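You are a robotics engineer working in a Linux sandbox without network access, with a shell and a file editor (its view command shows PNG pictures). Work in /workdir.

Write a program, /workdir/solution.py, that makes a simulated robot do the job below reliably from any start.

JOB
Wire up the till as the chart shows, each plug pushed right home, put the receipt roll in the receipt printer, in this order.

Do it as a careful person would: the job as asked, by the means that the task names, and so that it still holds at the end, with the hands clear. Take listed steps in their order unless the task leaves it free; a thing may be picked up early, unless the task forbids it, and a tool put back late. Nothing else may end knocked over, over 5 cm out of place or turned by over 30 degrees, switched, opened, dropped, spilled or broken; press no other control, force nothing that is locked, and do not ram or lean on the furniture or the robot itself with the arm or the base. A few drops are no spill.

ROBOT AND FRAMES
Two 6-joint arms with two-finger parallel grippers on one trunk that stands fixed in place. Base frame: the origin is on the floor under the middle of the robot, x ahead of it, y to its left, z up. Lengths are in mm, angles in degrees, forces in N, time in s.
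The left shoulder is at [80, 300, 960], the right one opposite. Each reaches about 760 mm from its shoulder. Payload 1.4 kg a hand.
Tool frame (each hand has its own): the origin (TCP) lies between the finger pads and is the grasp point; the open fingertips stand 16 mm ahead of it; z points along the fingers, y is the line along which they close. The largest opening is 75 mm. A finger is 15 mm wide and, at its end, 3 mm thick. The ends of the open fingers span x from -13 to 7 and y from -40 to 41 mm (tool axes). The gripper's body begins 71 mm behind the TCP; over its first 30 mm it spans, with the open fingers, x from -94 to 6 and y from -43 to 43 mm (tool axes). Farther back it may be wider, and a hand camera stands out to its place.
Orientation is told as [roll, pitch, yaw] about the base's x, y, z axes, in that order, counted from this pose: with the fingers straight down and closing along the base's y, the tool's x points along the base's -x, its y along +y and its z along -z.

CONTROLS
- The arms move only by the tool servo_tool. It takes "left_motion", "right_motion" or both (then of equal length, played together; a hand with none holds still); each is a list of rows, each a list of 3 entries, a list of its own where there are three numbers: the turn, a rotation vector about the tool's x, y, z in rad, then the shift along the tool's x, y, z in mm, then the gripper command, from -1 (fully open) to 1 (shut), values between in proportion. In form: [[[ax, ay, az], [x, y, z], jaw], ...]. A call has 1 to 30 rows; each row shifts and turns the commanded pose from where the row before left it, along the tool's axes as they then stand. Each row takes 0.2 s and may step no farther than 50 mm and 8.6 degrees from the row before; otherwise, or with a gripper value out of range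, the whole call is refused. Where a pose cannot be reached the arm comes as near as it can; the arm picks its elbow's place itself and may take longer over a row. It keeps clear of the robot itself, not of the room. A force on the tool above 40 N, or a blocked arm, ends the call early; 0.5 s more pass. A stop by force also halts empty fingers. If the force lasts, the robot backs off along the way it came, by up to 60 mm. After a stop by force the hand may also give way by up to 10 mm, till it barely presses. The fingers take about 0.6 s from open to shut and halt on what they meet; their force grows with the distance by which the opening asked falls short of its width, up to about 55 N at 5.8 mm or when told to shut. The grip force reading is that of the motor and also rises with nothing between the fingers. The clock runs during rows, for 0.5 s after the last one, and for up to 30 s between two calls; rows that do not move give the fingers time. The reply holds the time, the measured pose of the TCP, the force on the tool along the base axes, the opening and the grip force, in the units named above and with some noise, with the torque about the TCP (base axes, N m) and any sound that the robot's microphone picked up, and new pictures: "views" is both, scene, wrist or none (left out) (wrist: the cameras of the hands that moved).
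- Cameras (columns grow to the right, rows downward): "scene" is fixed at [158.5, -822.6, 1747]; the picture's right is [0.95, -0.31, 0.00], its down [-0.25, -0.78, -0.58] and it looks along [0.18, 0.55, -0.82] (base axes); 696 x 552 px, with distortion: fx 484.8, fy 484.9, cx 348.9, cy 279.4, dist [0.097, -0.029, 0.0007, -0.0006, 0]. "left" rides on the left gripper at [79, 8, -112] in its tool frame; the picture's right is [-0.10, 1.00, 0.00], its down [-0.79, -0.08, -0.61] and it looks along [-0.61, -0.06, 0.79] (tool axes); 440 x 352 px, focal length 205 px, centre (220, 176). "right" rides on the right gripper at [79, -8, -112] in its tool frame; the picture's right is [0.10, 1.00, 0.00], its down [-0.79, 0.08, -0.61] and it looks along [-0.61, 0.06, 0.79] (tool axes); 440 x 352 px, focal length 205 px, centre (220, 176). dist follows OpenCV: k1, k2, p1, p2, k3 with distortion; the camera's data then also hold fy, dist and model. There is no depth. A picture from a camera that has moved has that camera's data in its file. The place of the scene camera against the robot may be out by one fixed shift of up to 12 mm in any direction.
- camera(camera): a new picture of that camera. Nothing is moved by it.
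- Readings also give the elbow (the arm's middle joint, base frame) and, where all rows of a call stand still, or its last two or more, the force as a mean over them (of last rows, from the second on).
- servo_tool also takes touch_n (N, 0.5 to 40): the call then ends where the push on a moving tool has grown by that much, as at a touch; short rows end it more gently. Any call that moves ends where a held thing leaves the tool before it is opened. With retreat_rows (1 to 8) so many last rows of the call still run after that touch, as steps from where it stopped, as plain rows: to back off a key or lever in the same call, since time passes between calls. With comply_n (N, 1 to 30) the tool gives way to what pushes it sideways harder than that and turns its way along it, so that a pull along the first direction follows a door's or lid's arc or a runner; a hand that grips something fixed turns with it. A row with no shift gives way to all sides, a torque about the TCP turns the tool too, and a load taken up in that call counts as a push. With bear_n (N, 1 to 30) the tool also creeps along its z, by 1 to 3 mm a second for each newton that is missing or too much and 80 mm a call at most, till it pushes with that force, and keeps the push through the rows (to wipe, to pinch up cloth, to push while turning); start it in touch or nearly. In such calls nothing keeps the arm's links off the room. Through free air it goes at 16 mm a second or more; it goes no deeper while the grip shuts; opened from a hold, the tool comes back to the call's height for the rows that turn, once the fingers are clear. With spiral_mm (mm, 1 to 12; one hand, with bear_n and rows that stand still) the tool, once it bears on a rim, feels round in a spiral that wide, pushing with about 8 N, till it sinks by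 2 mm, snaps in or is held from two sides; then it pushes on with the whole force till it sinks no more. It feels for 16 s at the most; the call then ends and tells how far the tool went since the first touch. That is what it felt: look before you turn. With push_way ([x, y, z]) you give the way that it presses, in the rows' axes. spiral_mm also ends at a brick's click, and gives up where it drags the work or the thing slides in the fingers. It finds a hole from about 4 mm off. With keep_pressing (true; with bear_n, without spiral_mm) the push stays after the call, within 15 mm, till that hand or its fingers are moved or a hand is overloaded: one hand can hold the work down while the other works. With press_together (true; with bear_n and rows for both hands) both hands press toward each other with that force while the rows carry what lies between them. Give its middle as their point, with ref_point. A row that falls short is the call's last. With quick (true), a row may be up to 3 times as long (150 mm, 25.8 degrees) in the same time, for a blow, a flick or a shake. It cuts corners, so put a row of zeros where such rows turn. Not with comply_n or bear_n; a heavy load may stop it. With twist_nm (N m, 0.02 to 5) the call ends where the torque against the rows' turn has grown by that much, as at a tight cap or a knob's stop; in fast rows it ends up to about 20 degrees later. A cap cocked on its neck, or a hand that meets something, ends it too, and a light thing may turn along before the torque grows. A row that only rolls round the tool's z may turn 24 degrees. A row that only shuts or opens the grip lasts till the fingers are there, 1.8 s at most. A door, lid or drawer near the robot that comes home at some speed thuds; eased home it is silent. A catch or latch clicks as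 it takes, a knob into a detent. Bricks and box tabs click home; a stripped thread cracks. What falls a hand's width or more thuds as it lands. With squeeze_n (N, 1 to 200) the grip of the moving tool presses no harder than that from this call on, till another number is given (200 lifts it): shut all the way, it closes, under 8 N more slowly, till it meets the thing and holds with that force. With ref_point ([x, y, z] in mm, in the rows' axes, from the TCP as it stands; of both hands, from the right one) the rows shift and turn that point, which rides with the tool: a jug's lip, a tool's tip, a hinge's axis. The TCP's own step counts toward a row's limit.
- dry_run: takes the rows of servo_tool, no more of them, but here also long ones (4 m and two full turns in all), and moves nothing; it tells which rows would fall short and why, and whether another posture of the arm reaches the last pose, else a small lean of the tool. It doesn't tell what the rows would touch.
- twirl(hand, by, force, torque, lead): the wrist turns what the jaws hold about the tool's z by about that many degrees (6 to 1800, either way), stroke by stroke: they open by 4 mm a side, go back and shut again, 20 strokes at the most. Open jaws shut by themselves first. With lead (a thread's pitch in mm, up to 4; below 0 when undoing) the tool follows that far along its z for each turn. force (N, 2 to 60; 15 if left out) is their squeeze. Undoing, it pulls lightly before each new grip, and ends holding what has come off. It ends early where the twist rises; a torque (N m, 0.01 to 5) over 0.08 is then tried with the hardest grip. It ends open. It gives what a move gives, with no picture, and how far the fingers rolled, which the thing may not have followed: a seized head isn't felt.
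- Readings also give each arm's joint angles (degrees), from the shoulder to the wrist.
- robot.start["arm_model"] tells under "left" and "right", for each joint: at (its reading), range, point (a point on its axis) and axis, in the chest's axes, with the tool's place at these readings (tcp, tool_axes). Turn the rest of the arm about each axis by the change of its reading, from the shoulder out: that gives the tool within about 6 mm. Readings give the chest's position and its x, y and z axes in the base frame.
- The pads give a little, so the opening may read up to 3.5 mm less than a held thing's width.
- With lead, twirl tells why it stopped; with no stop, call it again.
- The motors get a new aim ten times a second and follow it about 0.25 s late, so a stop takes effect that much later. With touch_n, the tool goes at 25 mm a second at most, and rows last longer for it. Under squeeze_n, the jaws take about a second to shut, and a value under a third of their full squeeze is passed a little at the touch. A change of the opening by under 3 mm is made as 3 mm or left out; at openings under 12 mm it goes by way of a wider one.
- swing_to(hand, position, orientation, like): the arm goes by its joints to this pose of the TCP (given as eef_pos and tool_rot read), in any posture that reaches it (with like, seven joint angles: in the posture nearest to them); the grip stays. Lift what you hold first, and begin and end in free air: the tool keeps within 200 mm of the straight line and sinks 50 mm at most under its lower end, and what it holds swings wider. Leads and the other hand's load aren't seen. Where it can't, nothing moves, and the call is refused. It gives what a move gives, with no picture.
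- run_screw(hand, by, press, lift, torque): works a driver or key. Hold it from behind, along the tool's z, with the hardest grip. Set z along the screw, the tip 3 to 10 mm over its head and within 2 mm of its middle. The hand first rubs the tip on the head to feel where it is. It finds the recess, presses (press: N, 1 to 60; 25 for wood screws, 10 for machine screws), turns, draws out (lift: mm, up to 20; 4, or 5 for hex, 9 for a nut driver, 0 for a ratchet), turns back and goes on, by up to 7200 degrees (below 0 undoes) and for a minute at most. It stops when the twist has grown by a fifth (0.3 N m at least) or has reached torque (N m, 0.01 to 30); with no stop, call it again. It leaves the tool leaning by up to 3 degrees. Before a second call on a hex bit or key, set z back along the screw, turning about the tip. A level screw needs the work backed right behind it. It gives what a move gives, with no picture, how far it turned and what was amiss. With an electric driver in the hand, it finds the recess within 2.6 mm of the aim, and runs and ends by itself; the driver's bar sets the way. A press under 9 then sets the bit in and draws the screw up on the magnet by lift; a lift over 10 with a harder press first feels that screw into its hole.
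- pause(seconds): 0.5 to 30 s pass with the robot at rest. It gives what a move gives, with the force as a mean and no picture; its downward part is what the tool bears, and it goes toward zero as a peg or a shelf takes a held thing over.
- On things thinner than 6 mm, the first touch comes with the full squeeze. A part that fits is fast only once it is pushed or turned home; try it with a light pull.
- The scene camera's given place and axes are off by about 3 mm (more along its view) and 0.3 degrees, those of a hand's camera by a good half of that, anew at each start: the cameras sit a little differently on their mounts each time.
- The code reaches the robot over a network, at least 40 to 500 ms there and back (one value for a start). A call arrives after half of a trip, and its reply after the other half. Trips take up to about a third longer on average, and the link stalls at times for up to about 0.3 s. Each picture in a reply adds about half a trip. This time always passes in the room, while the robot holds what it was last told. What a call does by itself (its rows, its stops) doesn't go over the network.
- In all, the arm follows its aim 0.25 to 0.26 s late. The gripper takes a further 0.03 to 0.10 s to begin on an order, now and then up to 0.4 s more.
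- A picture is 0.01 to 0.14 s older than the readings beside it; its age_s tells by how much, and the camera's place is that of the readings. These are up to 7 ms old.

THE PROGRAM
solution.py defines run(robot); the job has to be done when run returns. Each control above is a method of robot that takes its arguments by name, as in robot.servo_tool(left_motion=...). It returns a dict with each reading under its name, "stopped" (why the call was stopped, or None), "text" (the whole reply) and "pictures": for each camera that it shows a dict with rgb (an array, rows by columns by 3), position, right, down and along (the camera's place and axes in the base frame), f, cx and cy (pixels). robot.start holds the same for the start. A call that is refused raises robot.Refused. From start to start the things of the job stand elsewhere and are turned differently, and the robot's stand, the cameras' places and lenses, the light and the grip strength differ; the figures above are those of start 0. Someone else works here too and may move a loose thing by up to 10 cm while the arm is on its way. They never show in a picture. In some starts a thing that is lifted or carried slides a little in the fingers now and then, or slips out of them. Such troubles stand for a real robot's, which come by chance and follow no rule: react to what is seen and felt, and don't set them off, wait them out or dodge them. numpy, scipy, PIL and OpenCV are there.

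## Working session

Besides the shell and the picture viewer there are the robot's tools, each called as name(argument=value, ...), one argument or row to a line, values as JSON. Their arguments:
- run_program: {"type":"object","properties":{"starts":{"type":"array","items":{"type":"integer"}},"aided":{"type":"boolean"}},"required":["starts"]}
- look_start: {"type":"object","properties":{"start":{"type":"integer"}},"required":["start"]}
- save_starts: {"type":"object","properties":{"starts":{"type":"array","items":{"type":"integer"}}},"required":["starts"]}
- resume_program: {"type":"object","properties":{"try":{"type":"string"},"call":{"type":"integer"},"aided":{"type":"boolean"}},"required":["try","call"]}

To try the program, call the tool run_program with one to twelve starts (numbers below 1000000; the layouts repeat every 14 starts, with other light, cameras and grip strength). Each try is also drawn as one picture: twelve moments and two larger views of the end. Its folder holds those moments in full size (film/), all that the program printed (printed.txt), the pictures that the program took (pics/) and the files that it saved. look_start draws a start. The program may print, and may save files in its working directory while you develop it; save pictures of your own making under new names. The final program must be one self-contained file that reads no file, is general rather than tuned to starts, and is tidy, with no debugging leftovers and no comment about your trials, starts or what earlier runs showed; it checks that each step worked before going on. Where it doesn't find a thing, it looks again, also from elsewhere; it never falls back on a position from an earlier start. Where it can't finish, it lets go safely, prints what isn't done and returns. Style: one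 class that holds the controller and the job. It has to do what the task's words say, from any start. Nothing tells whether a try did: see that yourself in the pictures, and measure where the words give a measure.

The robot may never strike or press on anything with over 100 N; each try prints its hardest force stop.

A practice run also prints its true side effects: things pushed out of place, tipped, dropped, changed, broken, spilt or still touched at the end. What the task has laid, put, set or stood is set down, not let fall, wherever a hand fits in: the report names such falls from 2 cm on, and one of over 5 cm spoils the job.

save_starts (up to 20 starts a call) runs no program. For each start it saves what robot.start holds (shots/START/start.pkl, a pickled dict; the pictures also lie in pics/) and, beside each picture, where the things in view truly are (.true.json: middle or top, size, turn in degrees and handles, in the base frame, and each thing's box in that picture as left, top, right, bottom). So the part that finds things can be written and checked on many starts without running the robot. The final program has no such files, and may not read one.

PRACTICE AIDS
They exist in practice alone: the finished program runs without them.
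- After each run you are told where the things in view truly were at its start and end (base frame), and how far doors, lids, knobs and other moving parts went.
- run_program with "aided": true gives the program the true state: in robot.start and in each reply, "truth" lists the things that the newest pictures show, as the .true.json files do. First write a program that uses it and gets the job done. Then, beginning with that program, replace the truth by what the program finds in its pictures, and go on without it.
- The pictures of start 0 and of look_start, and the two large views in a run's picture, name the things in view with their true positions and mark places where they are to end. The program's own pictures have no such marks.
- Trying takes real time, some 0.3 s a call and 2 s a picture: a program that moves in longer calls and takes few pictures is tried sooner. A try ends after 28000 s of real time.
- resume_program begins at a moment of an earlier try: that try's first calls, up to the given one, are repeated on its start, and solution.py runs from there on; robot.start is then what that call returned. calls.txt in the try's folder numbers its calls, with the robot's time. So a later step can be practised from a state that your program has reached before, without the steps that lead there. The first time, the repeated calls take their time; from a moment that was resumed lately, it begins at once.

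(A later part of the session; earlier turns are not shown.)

```bash
cd /workdir; wc -l src/*.py; ls; ls runs | tail -20
```

```text
  264 src/a_model.py
   90 src/b_scene.py
  147 src/c_marks.py
  216 src/d_plugs.py
  386 src/e_core.py
  665 src/f_job.py
 1768 total
__pycache__
build.sh
dev
pics
runs
shots
solution.py
src
src_v1
start0
019_start112
019_start113
019_start114
019_start116
020_start101
020_start104
020_start108
020_start109
020_start110
020_start112
020_start113
020_start114
021_start140
021_start141
021_start142
021_start143
021_start144
021_start145
021_start152
021_start153
```

```bash
cd /workdir; cat src/a_model.py src/e_core.py
```

```text
"""Wire up the till as its chart shows, then put the receipt roll in the printer.

Lengths are in mm. Poses are 4 x 4 matrices, given in the till's frame unless named otherwise:
its origin is on the table under the till's POWER socket, x points into the devices, y to the
left and z up. A plug's own x points along its nose, from the middle of its body.
"""
from collections import Counter, namedtuple
from contextlib import suppress
from itertools import islice, product
from types import SimpleNamespace

import cv2
import numpy as np
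from scipy.linalg import block_diag
from scipy.spatial.transform import Rotation
from scipy.special import ndtr

# ---------------------------------------------------------------- what the things are like

TABLE_HEIGHT = 740.0
LIGHT, DARK = (170, 175, 175), (42, 43, 47)
PAINT = {"white": (225, 225, 220), "yellow": (225, 185, 25), "red": (185, 40, 40),
         "green": (35, 130, 60), "blue": (38, 88, 195)}
HOLE = {"white": (5.5, 5.5), "yellow": (12.8, 8.8), "red": (12.8, 8.8), "green": (13, 5.4), "blue": (13, 5.4)}

# The chart joins the two sockets of each colour. Name: colour, place, shade of the face.
SOCKETS = {
    "till POWER": ("white", np.array([0, -0.4, 103]), LIGHT),
    "till PRINTER": ("yellow", np.array([0, -50.2, 103]), LIGHT),
    "till DRAWER": ("red", np.array([0, -100, 103]), LIGHT),
    "till CARDS": ("green", np.array([0, -149.8, 103]), LIGHT),
    "till SCANNER": ("blue", np.array([0, -199.6, 103]), LIGHT),
    "power supply": ("white", np.array([0, 235, 30]), DARK),
    "receipt printer": ("yellow", np.array([0, 130, 40]), DARK),
    "cash drawer": ("red", np.array([0, -160, 40]), DARK),
    "card reader": ("green", np.array([0, -305, 40]), LIGHT),
    "scanner": ("blue", np.array([0, -415, 40]), DARK),
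}

# Outer boxes of the bolted-down devices: low corner, high corner, shade.
DEVICES = {
    "power supply": ((0, 200, 0), (110, 270, 58), DARK),
    "receipt printer": ((0, 72, 0), (160, 188, 74), DARK),
    "cash drawer": ((0, -240, 0), (330, 40, 80), DARK),
    "till": ((0, -235, 80), (135, 35, 146), LIGHT),
    "card reader": ((0, -342, 0), (125, -266, 68), LIGHT),
    "scanner": ((0, -458, 0), (90, -372, 80), DARK),
    "scanner's head": ((15, -458, 80), (90, -372, 150), DARK),
}
# The screen and the chart, the power supply's switch, the wall, and the table less a skin that fingertips may touch.
BACKGROUND = [((200, -240, 0), (500, 500, 450)), ((5, 270, 15), (40, 303, 45)),
              ((-300, 490, -740), (500, 900, 900)), ((-240, -900, -99), (500, 490, -5))]

# A plug's body: length, width, height and edge radius; then the length of its nose.
PLUG = {"white": (32, 13, 13, 2.0, 9), "yellow": (32, 16, 14, 2.0, 12), "red": (32, 16, 14, 2.0, 12),
        "green": (31, 17, 11, 1.5, 8.5), "blue": (31, 17, 11, 1.5, 8.5)}
SLEEVE, LEAD_LENGTH = 11.0, 300.0
ROLL_RADIUS, ROLL_WIDTH = 23.5, 57.0
BAY = np.array([54.0, 130.3, 63.5])  # the middle of a roll that lies in the printer

# ---------------------------------------------------------------- what the hand is like

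# Corners of a finger in the tool frame, with y counted outward from its inner face.
FINGER = np.array([(7.5, 0, 14.5), (0, 0, 16.3), (-17, 0, 1), (-45, 0, -40), (-58, 0, -70), (14, 0, -70),
                   (7.5, 3, 14.5), (0, 3, 16.3), (14, 22, -70), (14, 22, -55), (-58, 22, -70)], float)
PAD = np.array([2.0, 0.0, 8.0])  # the middle of the patch with which the fingertips hold a plug
GRIPPER_ROW = 236  # a hand camera's picture shows only the gripper from this row on
FULL_OPENING, WRIST_RADIUS = 75.0, 68.0
ARMS_APART = 140.0  # the least distance between the middle lines of the two arms

# How far off these may be: the till's first guessed pose; then, for each arm, its joints' zeros,
# its stand and its camera's mount. What is left of a joint's error drifts with posture, or is play.
ERROR_SPREAD = np.array([25, 25, 1.5, 0.1, 0.1, 5] + 2 * ([3] * 6 + [1.5] * 3 + [1.5] * 3 + [0.25] * 3))
DRIFT, PLAY = 0.25, 0.12

# ---------------------------------------------------------------- geometry

FINGERS_DOWN = np.diag([-1.0, 1.0, -1.0])


def frame(position=(0, 0, 0), axes=np.eye(3)):
    pose = np.eye(4)
    pose[:3, :3], pose[:3, 3] = axes, position
    return pose


def inverse(pose):
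    return frame(-pose[:3, 3] @ pose[:3, :3], pose[:3, :3].T)


def carry(pose, points):
    return np.asarray(points) @ pose[:3, :3].T + pose[:3, 3]


def shifted(pose, shift):
    return frame(pose[:3, 3] + shift, pose[:3, :3])


def turn(vector):
    """The rotation matrix of a rotation vector in radians."""
    return cv2.Rodrigues(np.array(vector, float))[0]


def turn_vector(axes):
    return Rotation.from_matrix(axes).as_rotvec()


def euler(roll=0.0, pitch=0.0, yaw=0.0):
    return Rotation.from_euler("xyz", [roll, pitch, yaw], degrees=True).as_matrix()


def heading(pose):
    return np.degrees(np.arctan2(pose[1, 0], pose[0, 0]))


def distance(pose, other):
    return np.linalg.norm(pose[:3, 3] - other[:3, 3])


def nudged(pose, step):
    """The pose shifted by step[:3] and turned about its origin by step[3:] degrees."""
    return frame(pose[:3, 3] + step[:3], turn(np.radians(step[3:])) @ pose[:3, :3])


def difference(goal, pose):
    """The step that nudges pose onto goal."""
    return np.r_[goal[:3, 3] - pose[:3, 3], np.degrees(turn_vector(goal[:3, :3] @ pose[:3, :3].T))]


def between(start, goal, shift, angle):
    """Evenly spaced poses after start up to goal, at most shift mm and angle degrees apart."""
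    step = difference(goal, start)
    count = max(1, int(np.ceil(max(np.linalg.norm(step[:3]) / shift, np.linalg.norm(step[3:]) / angle))))
    return [nudged(start, step * (i + 1) / count) for i in range(count)]


def spread(*deviations):
    """The covariance of independent errors."""
    return np.diag(np.square(deviations, dtype=float))


def lattice(*axes):
    return np.stack(np.meshgrid(*axes, indexing="ij"), -1).astype(float)


def box_distance(points, low, high):
    """Signed distance of the points from a box."""
    outside = np.maximum(np.subtract(low, points), np.subtract(points, high))
    return np.linalg.norm(np.maximum(outside, 0), axis=-1) + np.minimum(outside.max(-1), 0)


def linkage(arm, joints):
    """The tool's pose in the base frame at these joint angles, with each joint's axis and a point on it."""
    axes, shift, hinges, points = np.eye(3), np.zeros(3), [], []
    for axis, point, angle in zip(arm.axes, arm.points, np.radians(joints - arm.zero)):
        hinges.append(axes @ axis)
        points.append(axes @ point + shift)
        step = turn(axis * angle)
        shift, axes = shift + axes @ (point - step @ point), axes @ step
    return frame(shift, axes) @ arm.tool, np.array(hinges), np.array(points)


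def skeleton(arm, joints):
    """The tool's pose, and points along the upper arm, the forearm, the wrist and the hand, in the base frame."""
    tool, _, points = linkage(arm, joints)
    corners = np.vstack([points[1:5], carry(tool, (-43, 0, -100))])
    return tool, np.linspace(corners[:-1], corners[1:], 8, axis=1)


def forward(arm, joints):
    """The tool's pose at these joint angles, and its change with each angle (per degree)."""
    pose, hinges, points = linkage(arm, joints)
    return pose, np.vstack([np.radians(np.cross(hinges, pose[:3, 3] - points)).T, hinges.T])


def solve_joints(arm, goal, joints, limits=(-360, 360)):
    """Joint angles near the given ones for a tool pose in the base frame, and the miss that remains."""
    scale = np.array([1, 1, 1, 3, 3, 3.0])
    for _ in range(25):
        pose, jacobian = forward(arm, joints)
        miss, jacobian = difference(goal, pose) * scale, jacobian * scale[:, None]
        if np.abs(miss).max() < 0.003:
            break
        step = np.linalg.solve(jacobian.T @ jacobian + 0.01 * np.eye(6), jacobian.T @ miss)
        joints = np.clip(joints + step * min(1, 25 / np.abs(step).max()), *limits)
    return joints, np.linalg.norm(miss)


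def hand_axes(yaw=0.0, tilt=0.0, lean=0.0):
    """The hand's axes with its fingers tilted forward, then leant to the left, then turned."""
    return euler(lean, 0, yaw) @ euler(pitch=-tilt) @ FINGERS_DOWN


def finger_corners(opening):
    """The corners of the two fingers in the tool frame."""
    return np.array([(FINGER + [0, opening / 2, 0]) * [1, side, 1] for side in (1, -1)])


def hand_balls(opening):
    """Centres and radii of balls that outline the hand, with its wrist and its camera, in the tool frame."""
    corners = finger_corners(opening)
    edges = [np.linspace(corners[:, a], corners[:, b], 6)
             for a, b in ((2, 3), (3, 4), (0, 5), (6, 9), (7, 10), (1, 2), (8, 10))]
    body = lattice(np.linspace(-94, 10, 9), np.linspace(-46, 46, 3), [-71, -101])
    rack = lattice(np.linspace(-94, -76, 5), [-30, 0, 30], [-51])
    points = np.vstack([np.reshape(part, (-1, 3)) for part in (edges, body, rack)])
    round_parts = [(-43, 0, -130, 36), (-43, 0, -170, 45), (-43, 0, -235, 48),
                   (82, 0, -116, 24), (55, 0, -114, 10), (30, 0, -114, 10)]
    return np.vstack([np.c_[points, np.zeros(len(points))], round_parts])


def roll_of(pose):
    """How far a plug is tipped about its length, from -90 to 90 degrees."""
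    return (np.degrees(np.arctan2(pose[2, 1], pose[2, 2])) + 90) % 180 - 90


def on_side(pose):
    return abs(roll_of(pose)) > 55


def girth(kind, pose):
    """How wide and how high a plug or the roll is as it lies at this pose."""
    if kind == "roll":
        return ROLL_WIDTH, 2 * ROLL_RADIUS
    return PLUG[kind][2:0:-1] if on_side(pose) else PLUG[kind][1:3]


def lying(kind, x, y, yaw, roll=0.0):
    """The pose of a plug on the table."""
    axes, (_, width, height, radius, _) = euler(roll, 0, yaw), PLUG[kind]
    return frame((x, y, abs(axes[2, 1:]) @ [width / 2 - radius, height / 2 - radius] + radius), axes)


def grip_pose(kind, pose, grip):
    """The hand's pose for a grip on a plug or the roll that lies at this pose."""
    axes = euler(yaw=heading(pose)) @ hand_axes(grip.skew, grip.tilt, grip.lean)
    hand = frame(carry(pose, (grip.slide, 0, 0)) - axes @ PAD, axes)
    if kind == "roll":
        return shifted(hand, [0, 0, grip.lift])
    lowest = carry(hand, finger_corners(girth(kind, pose)[0] + grip.room))[..., 2].min()
    table = pose[2, 3] - lying(kind, 0, 0, 0, roll_of(pose))[2, 3]
    return shifted(hand, [0, 0, table + grip.lift - lowest])


def clamped(hand, pose):
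    """How a thing at this pose sits in the tool frame once the fingers have shut on it and lined it up."""
    pose = inverse(hand) @ pose
    across = pose[:3, 1 + abs(pose[1, 1:3]).argmax()]
    swing = np.cross(across * np.sign(across[1]), [0, 1, 0])
    return frame(pose[:3, 3] * [1, 0, 1], turn(swing / np.sinc(np.arcsin(np.linalg.norm(swing)) / np.pi)) @ pose[:3, :3])


def seated(socket, depth, offset=(0, 0)):
    """The pose of a plug whose nose is so deep in a socket, or that far off it in y and z."""
    colour, place, _ = SOCKETS[socket]
    return frame(place + [depth - PLUG[colour][0] / 2 - PLUG[colour][4], *offset])


def loop_of(colour):
    """The box round a lead that hangs between its two sockets."""
    low, high = sorted(place[1] for paint, place, _ in SOCKETS.values() if paint == colour)
    return np.array([(-45 - 0.45 * np.sqrt(LEAD_LENGTH ** 2 - (high - low) ** 2), low - 35, -20), (0, high + 35, 105)])


# ---------------------------------------------------------------- the robot and its job

JOINTS = [0, 1, 3, 4, 5, 6]  # the readings that belong to real joints
SLACK = np.array([0.3, 1.05, 0.9, 0.85, 0.7, 0.68])  # degrees a joint trails its aim, through friction
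STIFFNESS = np.array([80.0, 80.0, 80.0, 10.0, 10.0, 10.0])  # N m per rad
SPARE = np.array([[6, 6, 22, 6, 6, 6], [6, 6, 10, 6, 6, 6]])  # degrees that a planned posture keeps from the joints' limits
NOSE = np.array([-15.0, 0.0, 29.0])  # about where a held plug's nose is in the tool frame
STILL = 4  # rows that let an arm come to rest
AHEAD, DOWN = np.array([1.0, 0, 0]), np.array([0, 0, -1.0])

# The order keeps each low socket free of hanging leads until it has its plug.
ORDER = ["receipt printer", "till PRINTER", "power supply", "till POWER", "cash drawer",
         "till DRAWER", "card reader", "till CARDS", "scanner", "till SCANNER"]
# The pushes that drive a plug home, in N: ever harder, and to one side or another to free it where it binds.
PUSHES = np.array([(8, 0, 0), (15, 0, 0), (21, 0, 0), (25, 0, -2), (28, 0, -4), (29, 0, 3), (30, 3, -1), (31, -3, -1)], float)
HANGING = 340.0  # the height of the top of a lead whose other end just clears the table
HOME_WITHIN = 3.5  # mm that a plug may seem to stand out when it is right home
PATIENCE = 15  # setbacks at one step before it is given up

# How the hand is turned against a thing, how much wider the fingers stand than it, and where on it they land.
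Grip = namedtuple("Grip", "tilt lean skew room slide lift")


class Setback(Exception):
    """A step did not work."""


def is_plain(grip):
    return abs(grip.lean) < 5 and not grip.lift


def sighting_offset(socket):
    """Where before a socket a held plug is seen against a plain face."""
    return (0, -19) if socket.startswith("till") else (0, 5)


def tool_reading(reply, name):
    return frame(reply[name + "_eef_pos"], euler(*reply[name + "_tool_rot"]) @ FINGERS_DOWN)


class TillJob:
    def __init__(self, robot):
        self.robot, self.reply, self.in_doubt = robot, robot.start, False
        self.arms = [self.make_arm(name, first) for name, first in (("left", 6), ("right", 21))]
        self.take(robot.start)
        for arm in self.arms:
            arm.aim = arm.rest = arm.joints
        self.rough = self.till = np.eye(4)  # the till in the base frame: first guess and best estimate
        self.errors, self.fixes, self.fit = np.zeros(len(ERROR_SPREAD)), [], None
        self.plugs, self.roll, self.roll_loaded = [], None, False
        self.setbacks, self.boldness, self.dice = Counter(), 0, np.random.default_rng(0)
        self.litter = {colour: np.zeros(TABLE_GRID.shape[:2], np.float32) for colour in PAINT}

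    def make_arm(self, name, first):
        start = self.robot.start
        model, chest = start["arm_model"][name], np.array(start["chest position"])
        axes, limits = np.array(model["axis"])[JOINTS], np.array(model["range"])[JOINTS].T
        limits[0, 2] = max(limits[0, 2], 10)  # the elbow is never quite stretched
        arm = SimpleNamespace(
            name=name, side=1 if name == "left" else -1, axes=axes / np.linalg.norm(axes, axis=1)[:, None],
            points=np.array(model["point"])[JOINTS] + chest, zero=np.array(model["at"])[JOINTS],
            limits=limits, tool=frame(model["tcp"] + chest, Rotation.from_matrix(np.transpose(model["tool_axes"])).as_matrix()),
            joints=np.array(start[name + "_joint angles"])[JOINTS],
            errors=slice(first, first + 15), travel=0.0, opening=FULL_OPENING, width=FULL_OPENING, held=None,
< truncated lines 329-391 >
...m.limits + np.multiply([[1], [-1]], spare)
        if near is None:
            wrist = carry(goal, [-43, 0, -240]) - arm.points[0]
            near = np.clip([-arm.side * np.degrees(np.arctan2(wrist[1], wrist[0])), 25, 90, 30, 90, 0] - offsets, low, high)
        joints, miss = solve_joints(arm, goal, near + offsets, offsets + [np.minimum(low, near - 1), np.maximum(high, near + 1)])
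        return None if miss > 0.5 else joints - offsets - self.drift(arm, joints - offsets)

    def look(self, arm):
        """Take a picture with a hand's camera; the sockets in it improve the calibration."""
        self.drive(arm, [], still=1, views="wrist")
        view = make_view(self.reply["pictures"][arm.name])
        view.hand, view.pose, by_errors, by_joints = self.model(arm, arm.joints, self.drift(arm, arm.joints))
        view.table = arm.table
        if arm.held:
            self.sight_held(view, arm.held)
        self.mask_gripper(view, arm)
        unmarked = view.free.copy()
        for thing in filter(None, self.plugs + [self.roll]):
            pose = view.pose @ thing.in_camera if thing is arm.held else thing.pose
            if carry(inverse(view.pose), pose[:3, 3])[2] > 60:
                for part in parts_of(thing.kind):
                    cover(view.free, project(view, carry(pose, part)), 1 if thing is arm.held else 2)
        covariance = ((by_errors * ERROR_SPREAD ** 2) @ by_errors.T + (DRIFT ** 2 + PLAY ** 2) * by_joints @ by_joints.T
                      + spread(0.3, 0.3, 0.3, 0.1, 0.1, 0.1))
        if self.fixes:
            shared = ((by_errors * ERROR_SPREAD ** 2) @ self.fit.by_errors.T
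                      + by_joints @ self.fit.by_joints.T * np.repeat(self.likeness(arm, arm.joints, arm.travel), 6))
            covariance -= shared @ self.fit.trust @ shared.T
        view.marks, pose, noise = track(view, covariance)
        if view.marks:
            self.fixes.append(SimpleNamespace(arm=arm, joints=arm.joints, travel=arm.travel, pose=pose, noise=noise))
            self.calibrate()
            view.hand, view.pose, _, _ = self.model(arm, arm.joints, self.drift(arm, arm.joints))
        view.free, view.mount = unmarked, inverse(view.hand) @ view.pose
        hue = table_hue(view)
        view.table = arm.table = arm.table if hue is None else hue
        return view

    @staticmethod
    def sight_held(view, thing):
        """Measure how a thing sits in the fingers; a later sighting counts only if it is plainly better."""
        view.free[GRIPPER_ROW:] = 0
        loose = spread(4, 2, 4, 0.5, 0.5, 0.5) if thing.kind == "roll" else spread(1, 3, 3, 0.5, 5, 0.5)
        fit = best_fit(fit_outline(view, view.pose @ nudged(thing.gripped, [0, shift, 0, 0, 0, 0]), thing.kind,
                                   loose, (6, 3, 2, 1.5)) for shift in (0, -3, 3))
        if fit.share > max(0.4, thing.share + 0.17):
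            thing.in_camera, thing.share = inverse(view.pose) @ fit.pose, fit.share

    @staticmethod
    def mask_gripper(view, arm):
        """Mask the fingers; a thing between them tells more closely where they are."""
        view.free[GRIPPER_ROW:] = 0
        middle, margin = ((arm.mount @ arm.held.in_camera)[1, 3], 2) if arm.held else (0, 5)
        for finger in finger_corners(arm.width):
            cover(view.free, project(view, finger + [0, middle, 0], arm.mount), margin)

    def in_hand(self, arm):
        """The pose of the held thing in the tool frame."""
        return nudged(arm.mount, self.errors[arm.errors][9:]) @ arm.held.in_camera

    # ------------------------------------------------------------ moving

    def take(self, reply):
        """Note the readings of a reply."""
        self.reply = reply
        self.in_doubt |= "heard: pop" in reply["text"]
        for arm in self.arms:
            rounded = np.array(reply[arm.name + "_joint angles"])[JOINTS]
            joints = solve_joints(arm, tool_reading(reply, arm.name), rounded)[0]
            arm.travel += max(0.0, np.linalg.norm(joints - arm.joints) - 0.15)
            arm.joints, arm.width = joints, reply[arm.name + "_width"]

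    def drive(self, arm, aims, still=STILL, **options):
        """Lead the joints' aims through these values; False if the robot stopped on the way."""
        jaw, rows, aims = 1 - 2 * arm.opening / FULL_OPENING, [], list(aims) or [arm.aim]
        pose = forward(arm, arm.aim)[0]
        for aim in aims + aims[-1:] * (still - 1):
            for step in between(pose, forward(arm, aim)[0], 45, 8):
                move, pose = inverse(pose) @ step, step
                rows.append([turn_vector(move[:3, :3]).tolist(), move[:3, 3].tolist(), jaw])
        arm.aim = aims[-1]
        for first in range(0, len(rows), 30):
            try:
                self.take(self.robot.servo_tool(**{arm.name + "_motion": rows[first:first + 30]}, **options))
            except self.robot.Refused as refusal:
                arm.aim = arm.joints
                raise Setback(f"a move was refused ({refusal})") from refusal
            if self.reply["stopped"] or "commanded pose" in self.reply["text"] or "out of reach" in self.reply["text"]:
                self.restart_aim(arm)
                break
        if arm.held and arm.width < arm.held.width - 4:
            raise Setback(f"the {arm.held.kind} slipped out of the fingers")
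        return arm.aim is aims[-1]

    def restart_aim(self, arm):
        """After a call that ended early, make the arm's aim the pose where it stands."""
        ending = self.reply
        if "commanded pose" not in ending["text"]:
            with suppress(self.robot.Refused):
                self.take(self.robot.swing_to(hand=arm.name, position=ending[arm.name + "_eef_pos"],
                                              orientation=ending[arm.name + "_tool_rot"], like=ending[arm.name + "_joint angles"]))
        arm.aim, self.reply = arm.joints, ending

    def follow(self, arm, poses, pace=30.0):
        """Move the hand through these poses at pace mm a row, leading each joint by its slack.

        Where a joint lands short, its aim is taken to lie a little short too."""
        pose, joints, lead, aims = self.hand(arm), arm.joints, np.clip(arm.aim - arm.joints, -SLACK, SLACK), []
        for goal in poses:
            for pose in between(pose, goal, pace, pace / 5):
                following = self.joints_for(arm, pose, joints, 1)
                if following is None or np.abs(following - joints).max() > 30:
                    raise Setback("a pose is out of reach")
                change, joints = following - joints, following
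                lead = np.where(abs(change) > 0.03, np.sign(change) * SLACK, lead)
                aims.append(joints + lead)
        if not self.drive(arm, aims):
            raise Setback(f"the arm was stopped ({self.reply['stopped'] or 'out of reach'})")
        arm.aim = arm.aim - 0.3 * np.clip(joints - arm.joints, -2, 2) * (abs(change) > 0.2)

    def joint_step(self, arm, joints, step):
        """The change of the joints that nudges the hand by a small step."""
        jacobian = forward(arm, joints)[1]
        step = np.kron(np.eye(2), self.till[:3, :3]) @ step
        return np.linalg.solve(jacobian.T @ jacobian + 1e-3 * np.eye(6), jacobian.T @ step)

    def give(self, arm, joints, force):
        """How far each joint's aim has to lead for a force on a plug's nose in the fingers."""
        tool, jacobian = forward(arm, joints)
        force = self.till[:3, :3] @ force
        load = np.r_[np.degrees(force), np.cross(tool[:3, :3] @ NOSE, force)]
        return np.degrees(load @ jacobian / 1000 / STIFFNESS)

    def stance(self, arm, goal, way):
        """The joints at a goal, and their change for each mm along way."""
        joints = self.joints_for(arm, goal, arm.joints, 1)
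        if joints is None:
            raise Setback("a pose is out of reach")
        return joints, self.joint_step(arm, joints, np.r_[way, 0, 0, 0])

    def settle(self, arm, goal, way, within, tries, beyond=0.0, force=0.0):
        """Run up to a pose along way, again and again, until the hand lands within so many mm of it.

        Every joint arrives from the same side each time. With beyond, the run is aimed so much farther,
        to end in touch, and then leans on with the force; only the miss across the way counts."""
        for _ in range(tries):
            joints, advance = self.stance(arm, shifted(goal, way * beyond), way)
            lead, back = np.copysign(SLACK, advance), np.copysign(np.maximum(abs(advance) * (7 + 1.5 * beyond), 0.2), advance)
            aims = [joints - back - 1.3 * lead] * 2 + [joints - back + 0.3 * lead]
            aims += [joints + lead - back * share for share in (0.75, 0.5, 0.25, 0, 0)]
            aims += [aims[-1] + self.give(arm, joints, share * force * way) for share in (0.5, 1) if force]
            if not self.drive(arm, aims):
                raise Setback(f"the arm was stopped ({self.reply['stopped'] or 'out of reach'})")
            miss = difference(goal, self.hand(arm))
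            if beyond:
                miss = np.r_[miss[:3] - way * (miss[:3] @ way), 0, 0, 0]
            arm.aim = arm.aim - 0.5 * np.clip(self.joint_step(arm, joints, miss), -2, 2)
            if np.linalg.norm(miss) < within:
                return

    def press(self, arm, goal, force):
        """Push toward a pose with a pulse of this force, keeping the soft wrist straight."""
        size = np.linalg.norm(force)
        joints, advance = self.stance(arm, goal, force / size)
        ramp = np.r_[min(2.5, size / 4):size:4.5] / size
        shares = np.r_[ramp, 1, 1, 1, ramp[::-1]]
        self.drive(arm, joints + np.copysign(SLACK, advance) + np.outer(shares, self.give(arm, joints, force)))

    def set_jaws(self, arm, opening, **options):
        """Open or shut the fingers; a stop by force halts them, and then they are told again."""
        arm.opening = opening
        for _ in range(3):
            if self.drive(arm, [], still=6, **options):
                return

    # ------------------------------------------------------------ finding a way

    def obstacles(self, arm):
        """Boxes round what this arm's hand has to keep clear of."""
        boxes = [box[:2] for box in DEVICES.values()] + BACKGROUND
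        boxes += [SOCKETS[plug.socket][1] + np.array([(-42, -9, -7), (0, 9, 7)]) for plug in self.plugs if plug.socket]
        other = self.other(arm)
        bodies = [(carry(self.hand(other, other.rest), hand_balls(20)[:, :3]), 40)]
        if self.roll and self.roll is not arm.held:
            bodies.append((carry(self.roll.pose, parts_of("roll")[0]), 1))
        return np.array(boxes + [(points.min(0) - margin, points.max(0) + margin) for points, margin in bodies])

    def clearances(self, arm, poses, opening, load=np.zeros((0, 3)), boxes=None):
        """The distance of the hand and its load from the obstacles, at each of these poses."""
        balls = np.vstack([hand_balls(opening), np.c_[load, np.zeros(len(load))]])
        boxes = self.obstacles(arm) if boxes is None else boxes
        return np.array([(box_distance(carry(pose, balls[:, :3])[:, None], boxes[:, 0], boxes[:, 1]) - balls[:, 3:]).min()
                         for pose in poses])

    def reaches(self, arm, poses, joints=None, margin=25.0):
        """Whether the arm can pass through these poses, without a jump of its joints and with its links clear."""
        lows, highs = np.transpose([box[:2] for box in DEVICES.values()], (1, 0, 2))
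        other = self.other(arm)
        resting = skeleton(other, other.rest)[1].reshape(-1, 1, 1, 3)
        for pose in poses:
            before, joints = joints, self.joints_for(arm, pose, joints)
            if joints is None or (before is not None and np.abs(joints - before).max() > 30):
                return False
            tool, links = skeleton(arm, joints)
            if (box_distance(carry(pose @ inverse(tool), links[2])[:, None], lows, highs).min() < WRIST_RADIUS
                    or np.linalg.norm(links - resting, axis=-1).min() < ARMS_APART + margin):
                return False
        return True

    def travel(self, arm, goal, height=150.0, pull=(0, 0, 0)):
        """Take the hand to a pose by a short free way that crosses at this height or more.

        pull shifts the top of the first rise, so that a lead in the hand stays slack."""
        start, opening = self.hand(arm), max(arm.width, arm.opening)
        load = carry(self.in_hand(arm), np.vstack(parts_of(arm.held.kind))) if arm.held else np.zeros((0, 3))
        ends = self.clearances(arm, [start, goal], opening, load)
        ways = []
        for level, back, share, upright in product(height + np.array([0, 45, 90]), (1000, -70, -130), (1, 0), (0, 1)):
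            if share == 0 and not np.any(pull):
                continue
            up, over = (shifted(pose, [min(0, back - pose[0, 3]), 0, max(0, level - pose[2, 3])])
                        for pose in (shifted(start, np.multiply(pull, share)), goal))
            middle = (up[:3, 3] + over[:3, 3]) / 2
            stops = [start, up] + [frame(middle, hand_axes(self.bearing(arm, middle), 25))] * upright + [over, goal]
            way = [pose for a, b in zip(stops, stops[1:]) for pose in between(a, b, 30, 6)]
            ways.append((len(way) + 10 * (1 - share), way))
        boxes, rated = self.obstacles(arm), []
        for length, way in sorted(ways, key=lambda item: item[0]):
            if rated and length > min(rated)[0]:
                break
            apart = np.linalg.norm([[pose[:3, 3] - end[:3, 3] for end in (start, goal)] for pose in way], axis=2)
            wanted = np.minimum((ends - 2 + 0.1 * apart).min(1), 18)
            lack = (wanted - self.clearances(arm, way, opening, load, boxes)).max()
            if lack < 10 and self.reaches(arm, way, arm.joints, 0):
                rated.append((length + 4 * max(lack, 0), len(rated), way))
        if not rated:
            if start[2, 3] < 230 and not arm.held:
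                self.follow(arm, [shifted(start, [-15, 0, 40])], 12)
            raise Setback("there is no free way")
        arm.parked = False
        self.follow(arm, min(rated)[2])

    def bearing(self, arm, point):
        """The direction of a point from the arm's shoulder."""
        way = point - carry(inverse(self.till), arm.points[0])
        return np.degrees(np.arctan2(way[1], way[0]))

    def park(self, arm):
        """Draw an arm back to its own side."""
        for out in (580, 460, 380, 320, 260):
            pose = inverse(self.till) @ frame((280, arm.side * out, TABLE_HEIGHT + 200), FINGERS_DOWN)
            joints = self.joints_for(arm, pose)
            if not arm.parked and joints is not None and self.clearances(arm, [pose], 20)[0] > 20:
                self.travel(arm, pose, 170)
                arm.parked, arm.rest = True, joints

    def turn_to(self, arm):
        """Make room for this arm to work."""
        self.park(self.other(arm))
```

```bash
cd /workdir; sed -n 62,130p src/e_core.py; cat src/b_scene.py
```

```text
            limits=limits, tool=frame(model["tcp"] + chest, Rotation.from_matrix(np.transpose(model["tool_axes"])).as_matrix()),
            joints=np.array(start[name + "_joint angles"])[JOINTS],
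            errors=slice(first, first + 15), travel=0.0, opening=FULL_OPENING, width=FULL_OPENING, held=None,
            table=np.array([-0.2, 0.15]), ready=False, parked=False)
        arm.mount = inverse(tool_reading(start, name)) @ make_view(start["pictures"][name]).pose
        return arm

    def other(self, arm):
        return self.arms[arm is self.arms[0]]

    # ------------------------------------------------------------ where the hands truly are

    def model(self, arm, joints, drift=0):
        """The hand's and its camera's pose, and how the camera's changes with the errors and the joints."""
        offsets, stand, mount = np.split(self.errors[arm.errors], [6, 9])
        tool, jacobian = forward(arm, joints + offsets + drift)
        hand = inverse(self.till) @ shifted(tool, stand)
        camera = hand @ nudged(arm.mount, mount)

        def at_camera(axes, pivot):
            change = np.kron(np.eye(2), axes)
            change[:3, 3:] = np.radians(np.cross(axes.T, camera[:3, 3] - pivot)).T
            return change

        by_joints = at_camera(self.till[:3, :3].T, hand[:3, 3]) @ jacobian
        by_errors = np.zeros((6, len(self.errors)))
        by_errors[:, :6] = -at_camera(self.till[:3, :3].T, 0)
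        by_errors[:, arm.errors] = np.hstack([by_joints, -by_errors[:, :3], np.kron(np.eye(2), hand[:3, :3])])
        return hand, camera, by_errors, by_joints

    def likeness(self, arm, joints, travel):
        """Covariance of the joints' leftover error in this posture with that at each fix."""
        apart = np.linalg.norm([fix.joints - joints for fix in self.fixes], axis=1)
        since = np.abs([fix.travel - travel for fix in self.fixes])
        return ([fix.arm is arm for fix in self.fixes]
                * (DRIFT ** 2 * np.exp(-(apart / 50) ** 2 / 2) + PLAY ** 2 * np.exp(-since / 15)))

    def calibrate(self):
        """Fit the till's place and the arms' errors to all camera poses measured so far."""
        self.fixes = self.fixes[-120:]
        likeness = np.kron([self.likeness(fix.arm, fix.joints, fix.travel) for fix in self.fixes], np.ones((6, 6)))
        for _ in range(3 if len(self.fixes) < 12 else 1):
            _, cameras, by_errors, by_joints = zip(*(self.model(fix.arm, fix.joints) for fix in self.fixes))
            misses = np.concatenate([difference(fix.pose, camera) for fix, camera in zip(self.fixes, cameras)])
            by_errors, by_joints = np.vstack(by_errors), np.vstack(by_joints)
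            trust = np.linalg.inv((by_errors * ERROR_SPREAD ** 2) @ by_errors.T + likeness * (by_joints @ by_joints.T)
                                  + block_diag(*(fix.noise for fix in self.fixes)))
            weights = trust @ (misses + by_errors @ self.errors)
            self.errors = ERROR_SPREAD ** 2 * (weights @ by_errors)
            self.till = nudged(self.rough, self.errors[:6])
        self.fit = SimpleNamespace(by_errors=by_errors, by_joints=by_joints, trust=trust, weights=weights)

    def drift(self, arm, joints):
        if not self.fixes:
            return np.zeros(6)
        travel = arm.travel + np.linalg.norm(joints - arm.joints)
        return np.repeat(self.likeness(arm, joints, travel), 6) * self.fit.weights @ self.fit.by_joints

    def hand(self, arm, joints=None):
        joints = arm.joints if joints is None else joints
        return self.model(arm, joints, self.drift(arm, joints))[0]

    def joints_for(self, arm, pose, near=None, spare=SPARE):
        """The joint readings at which the hand is truly at this pose, or None if it is out of reach."""
        offsets, stand, _ = np.split(self.errors[arm.errors], [6, 9])
        goal, (low, high) = shifted(self.till @ pose, -stand), arm.limits + np.multiply([[1], [-1]], spare)
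        if near is None:
            wrist = carry(goal, [-43, 0, -240]) - arm.points[0]
            near = np.clip([-arm.side * np.degrees(np.arctan2(wrist[1], wrist[0])), 25, 90, 30, 90, 0] - offsets, low, high)
# ---------------------------------------------------------------- pictures
# A view is a picture with its camera's pose and a mask of the pixels that are free of the robot.


def make_view(picture):
    axes = np.column_stack([picture["right"], picture["down"], picture["along"]])
    return SimpleNamespace(
        image=picture["rgb"].astype(np.float32), free=np.ones(picture["rgb"].shape[:2], np.float32),
        pose=frame(picture["position"], Rotation.from_matrix(axes).as_matrix()),
        focal=np.array([picture["f"], picture.get("fy", picture["f"])], float),
        centre=np.array([picture["cx"], picture["cy"]]) - 0.5, distortion=picture.get("dist", (0, 0))[:2])


def project(view, points, camera=None):
    """The pixels at which points appear, for the view's own camera pose unless another is given."""
    local = carry(inverse(view.pose if camera is None else camera), points)
    plane = local[..., :2] / np.maximum(local[..., 2:], 1)
    square = np.minimum((plane ** 2).sum(-1, keepdims=True), 2)
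    return plane * (1 + view.distortion[0] * square + view.distortion[1] * square ** 2) * view.focal + view.centre


def sample(image, pixels):
    pixels = np.clip(pixels, -9, 9999).astype(np.float32)
    return cv2.remap(image, pixels[..., 0], pixels[..., 1], cv2.INTER_LINEAR)


def blurred(image, sigma):
    return cv2.GaussianBlur(image.astype(np.float32), (0, 0), sigma)


def cover(mask, pixels, margin):
    """Clear the mask over the convex hull of these pixels."""
    hull = cv2.convexHull(np.clip(pixels, -3000, 3000).round().astype(np.int32))
    cv2.fillConvexPoly(mask, hull, 0)
    cv2.polylines(mask, [hull], True, 0, 2 * margin + 1)


def hidden(points, eye, boxes):
    """Which points have one of the boxes between them and the eye."""
    way = eye - points
    way = np.where(np.abs(way) < 1e-6, 1e-6, way)
    result = np.zeros(points.shape[:-1], bool)
    for low, high, *_ in boxes:
        a, b = (low - points) / way, (high - points) / way
        enter, leave = np.minimum(a, b).max(-1), np.maximum(a, b).min(-1)
        result |= (enter < leave) & (leave > 1e-3) & (enter < 1)
    return result


def rough_places(views):
    """Likely poses of the till in the base frame, best first, from the pattern of dark, light and table."""
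    table = lattice([-150, -90, -45, -14, 20, 60, 110], np.r_[-560:440:30], [0]).reshape(-1, 3)
    points = [table[np.min([box_distance(table, *box[:2]) for box in DEVICES.values()], 0) > 8]]
    looks = [(0.2, 1.0)] * len(points[0])
    for low, high, shade in DEVICES.values():
        for axis, place in ((2, high[2] + 1), (0, low[0] - 1), (1, low[1] - 1), (1, high[1] + 1)):
            spans = [np.linspace(a + 12, b - 12, max(2, int((b - a) / 32))) for a, b in zip(low, high)]
            spans[0] = spans[0][spans[0] < 170]
            spans[axis] = [place]
            points.append(lattice(*spans).reshape(-1, 3))
            looks += [(1.0 if shade == LIGHT else -1.0, 0.0)] * len(points[-1])
    points, looks = np.vstack(points), np.float32(looks)
    logs = [np.log(blurred(view.image, 2) + 8) for view in views]
    features = [np.dstack([log.mean(2), np.clip(log[..., 2] - log[..., 0], -0.05, 0.5), view.free])
                for log, view in zip(logs, views)]

    def match(view, feature, origins, axes):
        shown = ~hidden(points, (view.pose[:3, 3] - origins.mean(0)) @ axes, DEVICES.values())
        seen = sample(feature, project(view, origins[:, None] + points[shown] @ axes.T))
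        weight = (seen[..., 2] > 0.99) + np.float32(1e-6)
        total, score = weight.sum(1), 0
        for channel in range(2):
            a, b = (v - ((v * weight).sum(1) / total)[:, None] for v in (seen[..., channel], looks[shown, channel]))
            score += (a * b * weight).sum(1) / np.sqrt((a * a * weight).sum(1) * (b * b * weight).sum(1) + 1e-6)
        return score * np.minimum(total / 150, 1)

    def best(xs, ys, yaws):
        origins = lattice(xs, ys, [TABLE_HEIGHT]).reshape(-1, 3)
        scores = [sum(match(*pair, origins, euler(yaw=yaw)) for pair in zip(views, features)) for yaw in yaws]
        return sorted(((s.max(), *origins[s.argmax(), :2], yaw) for s, yaw in zip(scores, yaws)), reverse=True)

    rough = [place for y in range(-500, 600, 200)
             for place in best(np.r_[250:750:25], np.r_[y - 100:y + 100:25], np.r_[-60:61:5])]
    places = []
    for _, x, y, yaw in sorted(rough, reverse=True):
        if len(places) < 4 and all(np.hypot(x - p[1], y - p[2]) + 8 * abs(yaw - p[3]) > 120 for p in places):
            places.append(best(x + np.r_[-25:26:5], y + np.r_[-25:26:5], yaw + np.r_[-5:6])[0])
    return [frame((x, y, TABLE_HEIGHT), euler(yaw=yaw)) for _, x, y, yaw in sorted(places, reverse=True)]
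```

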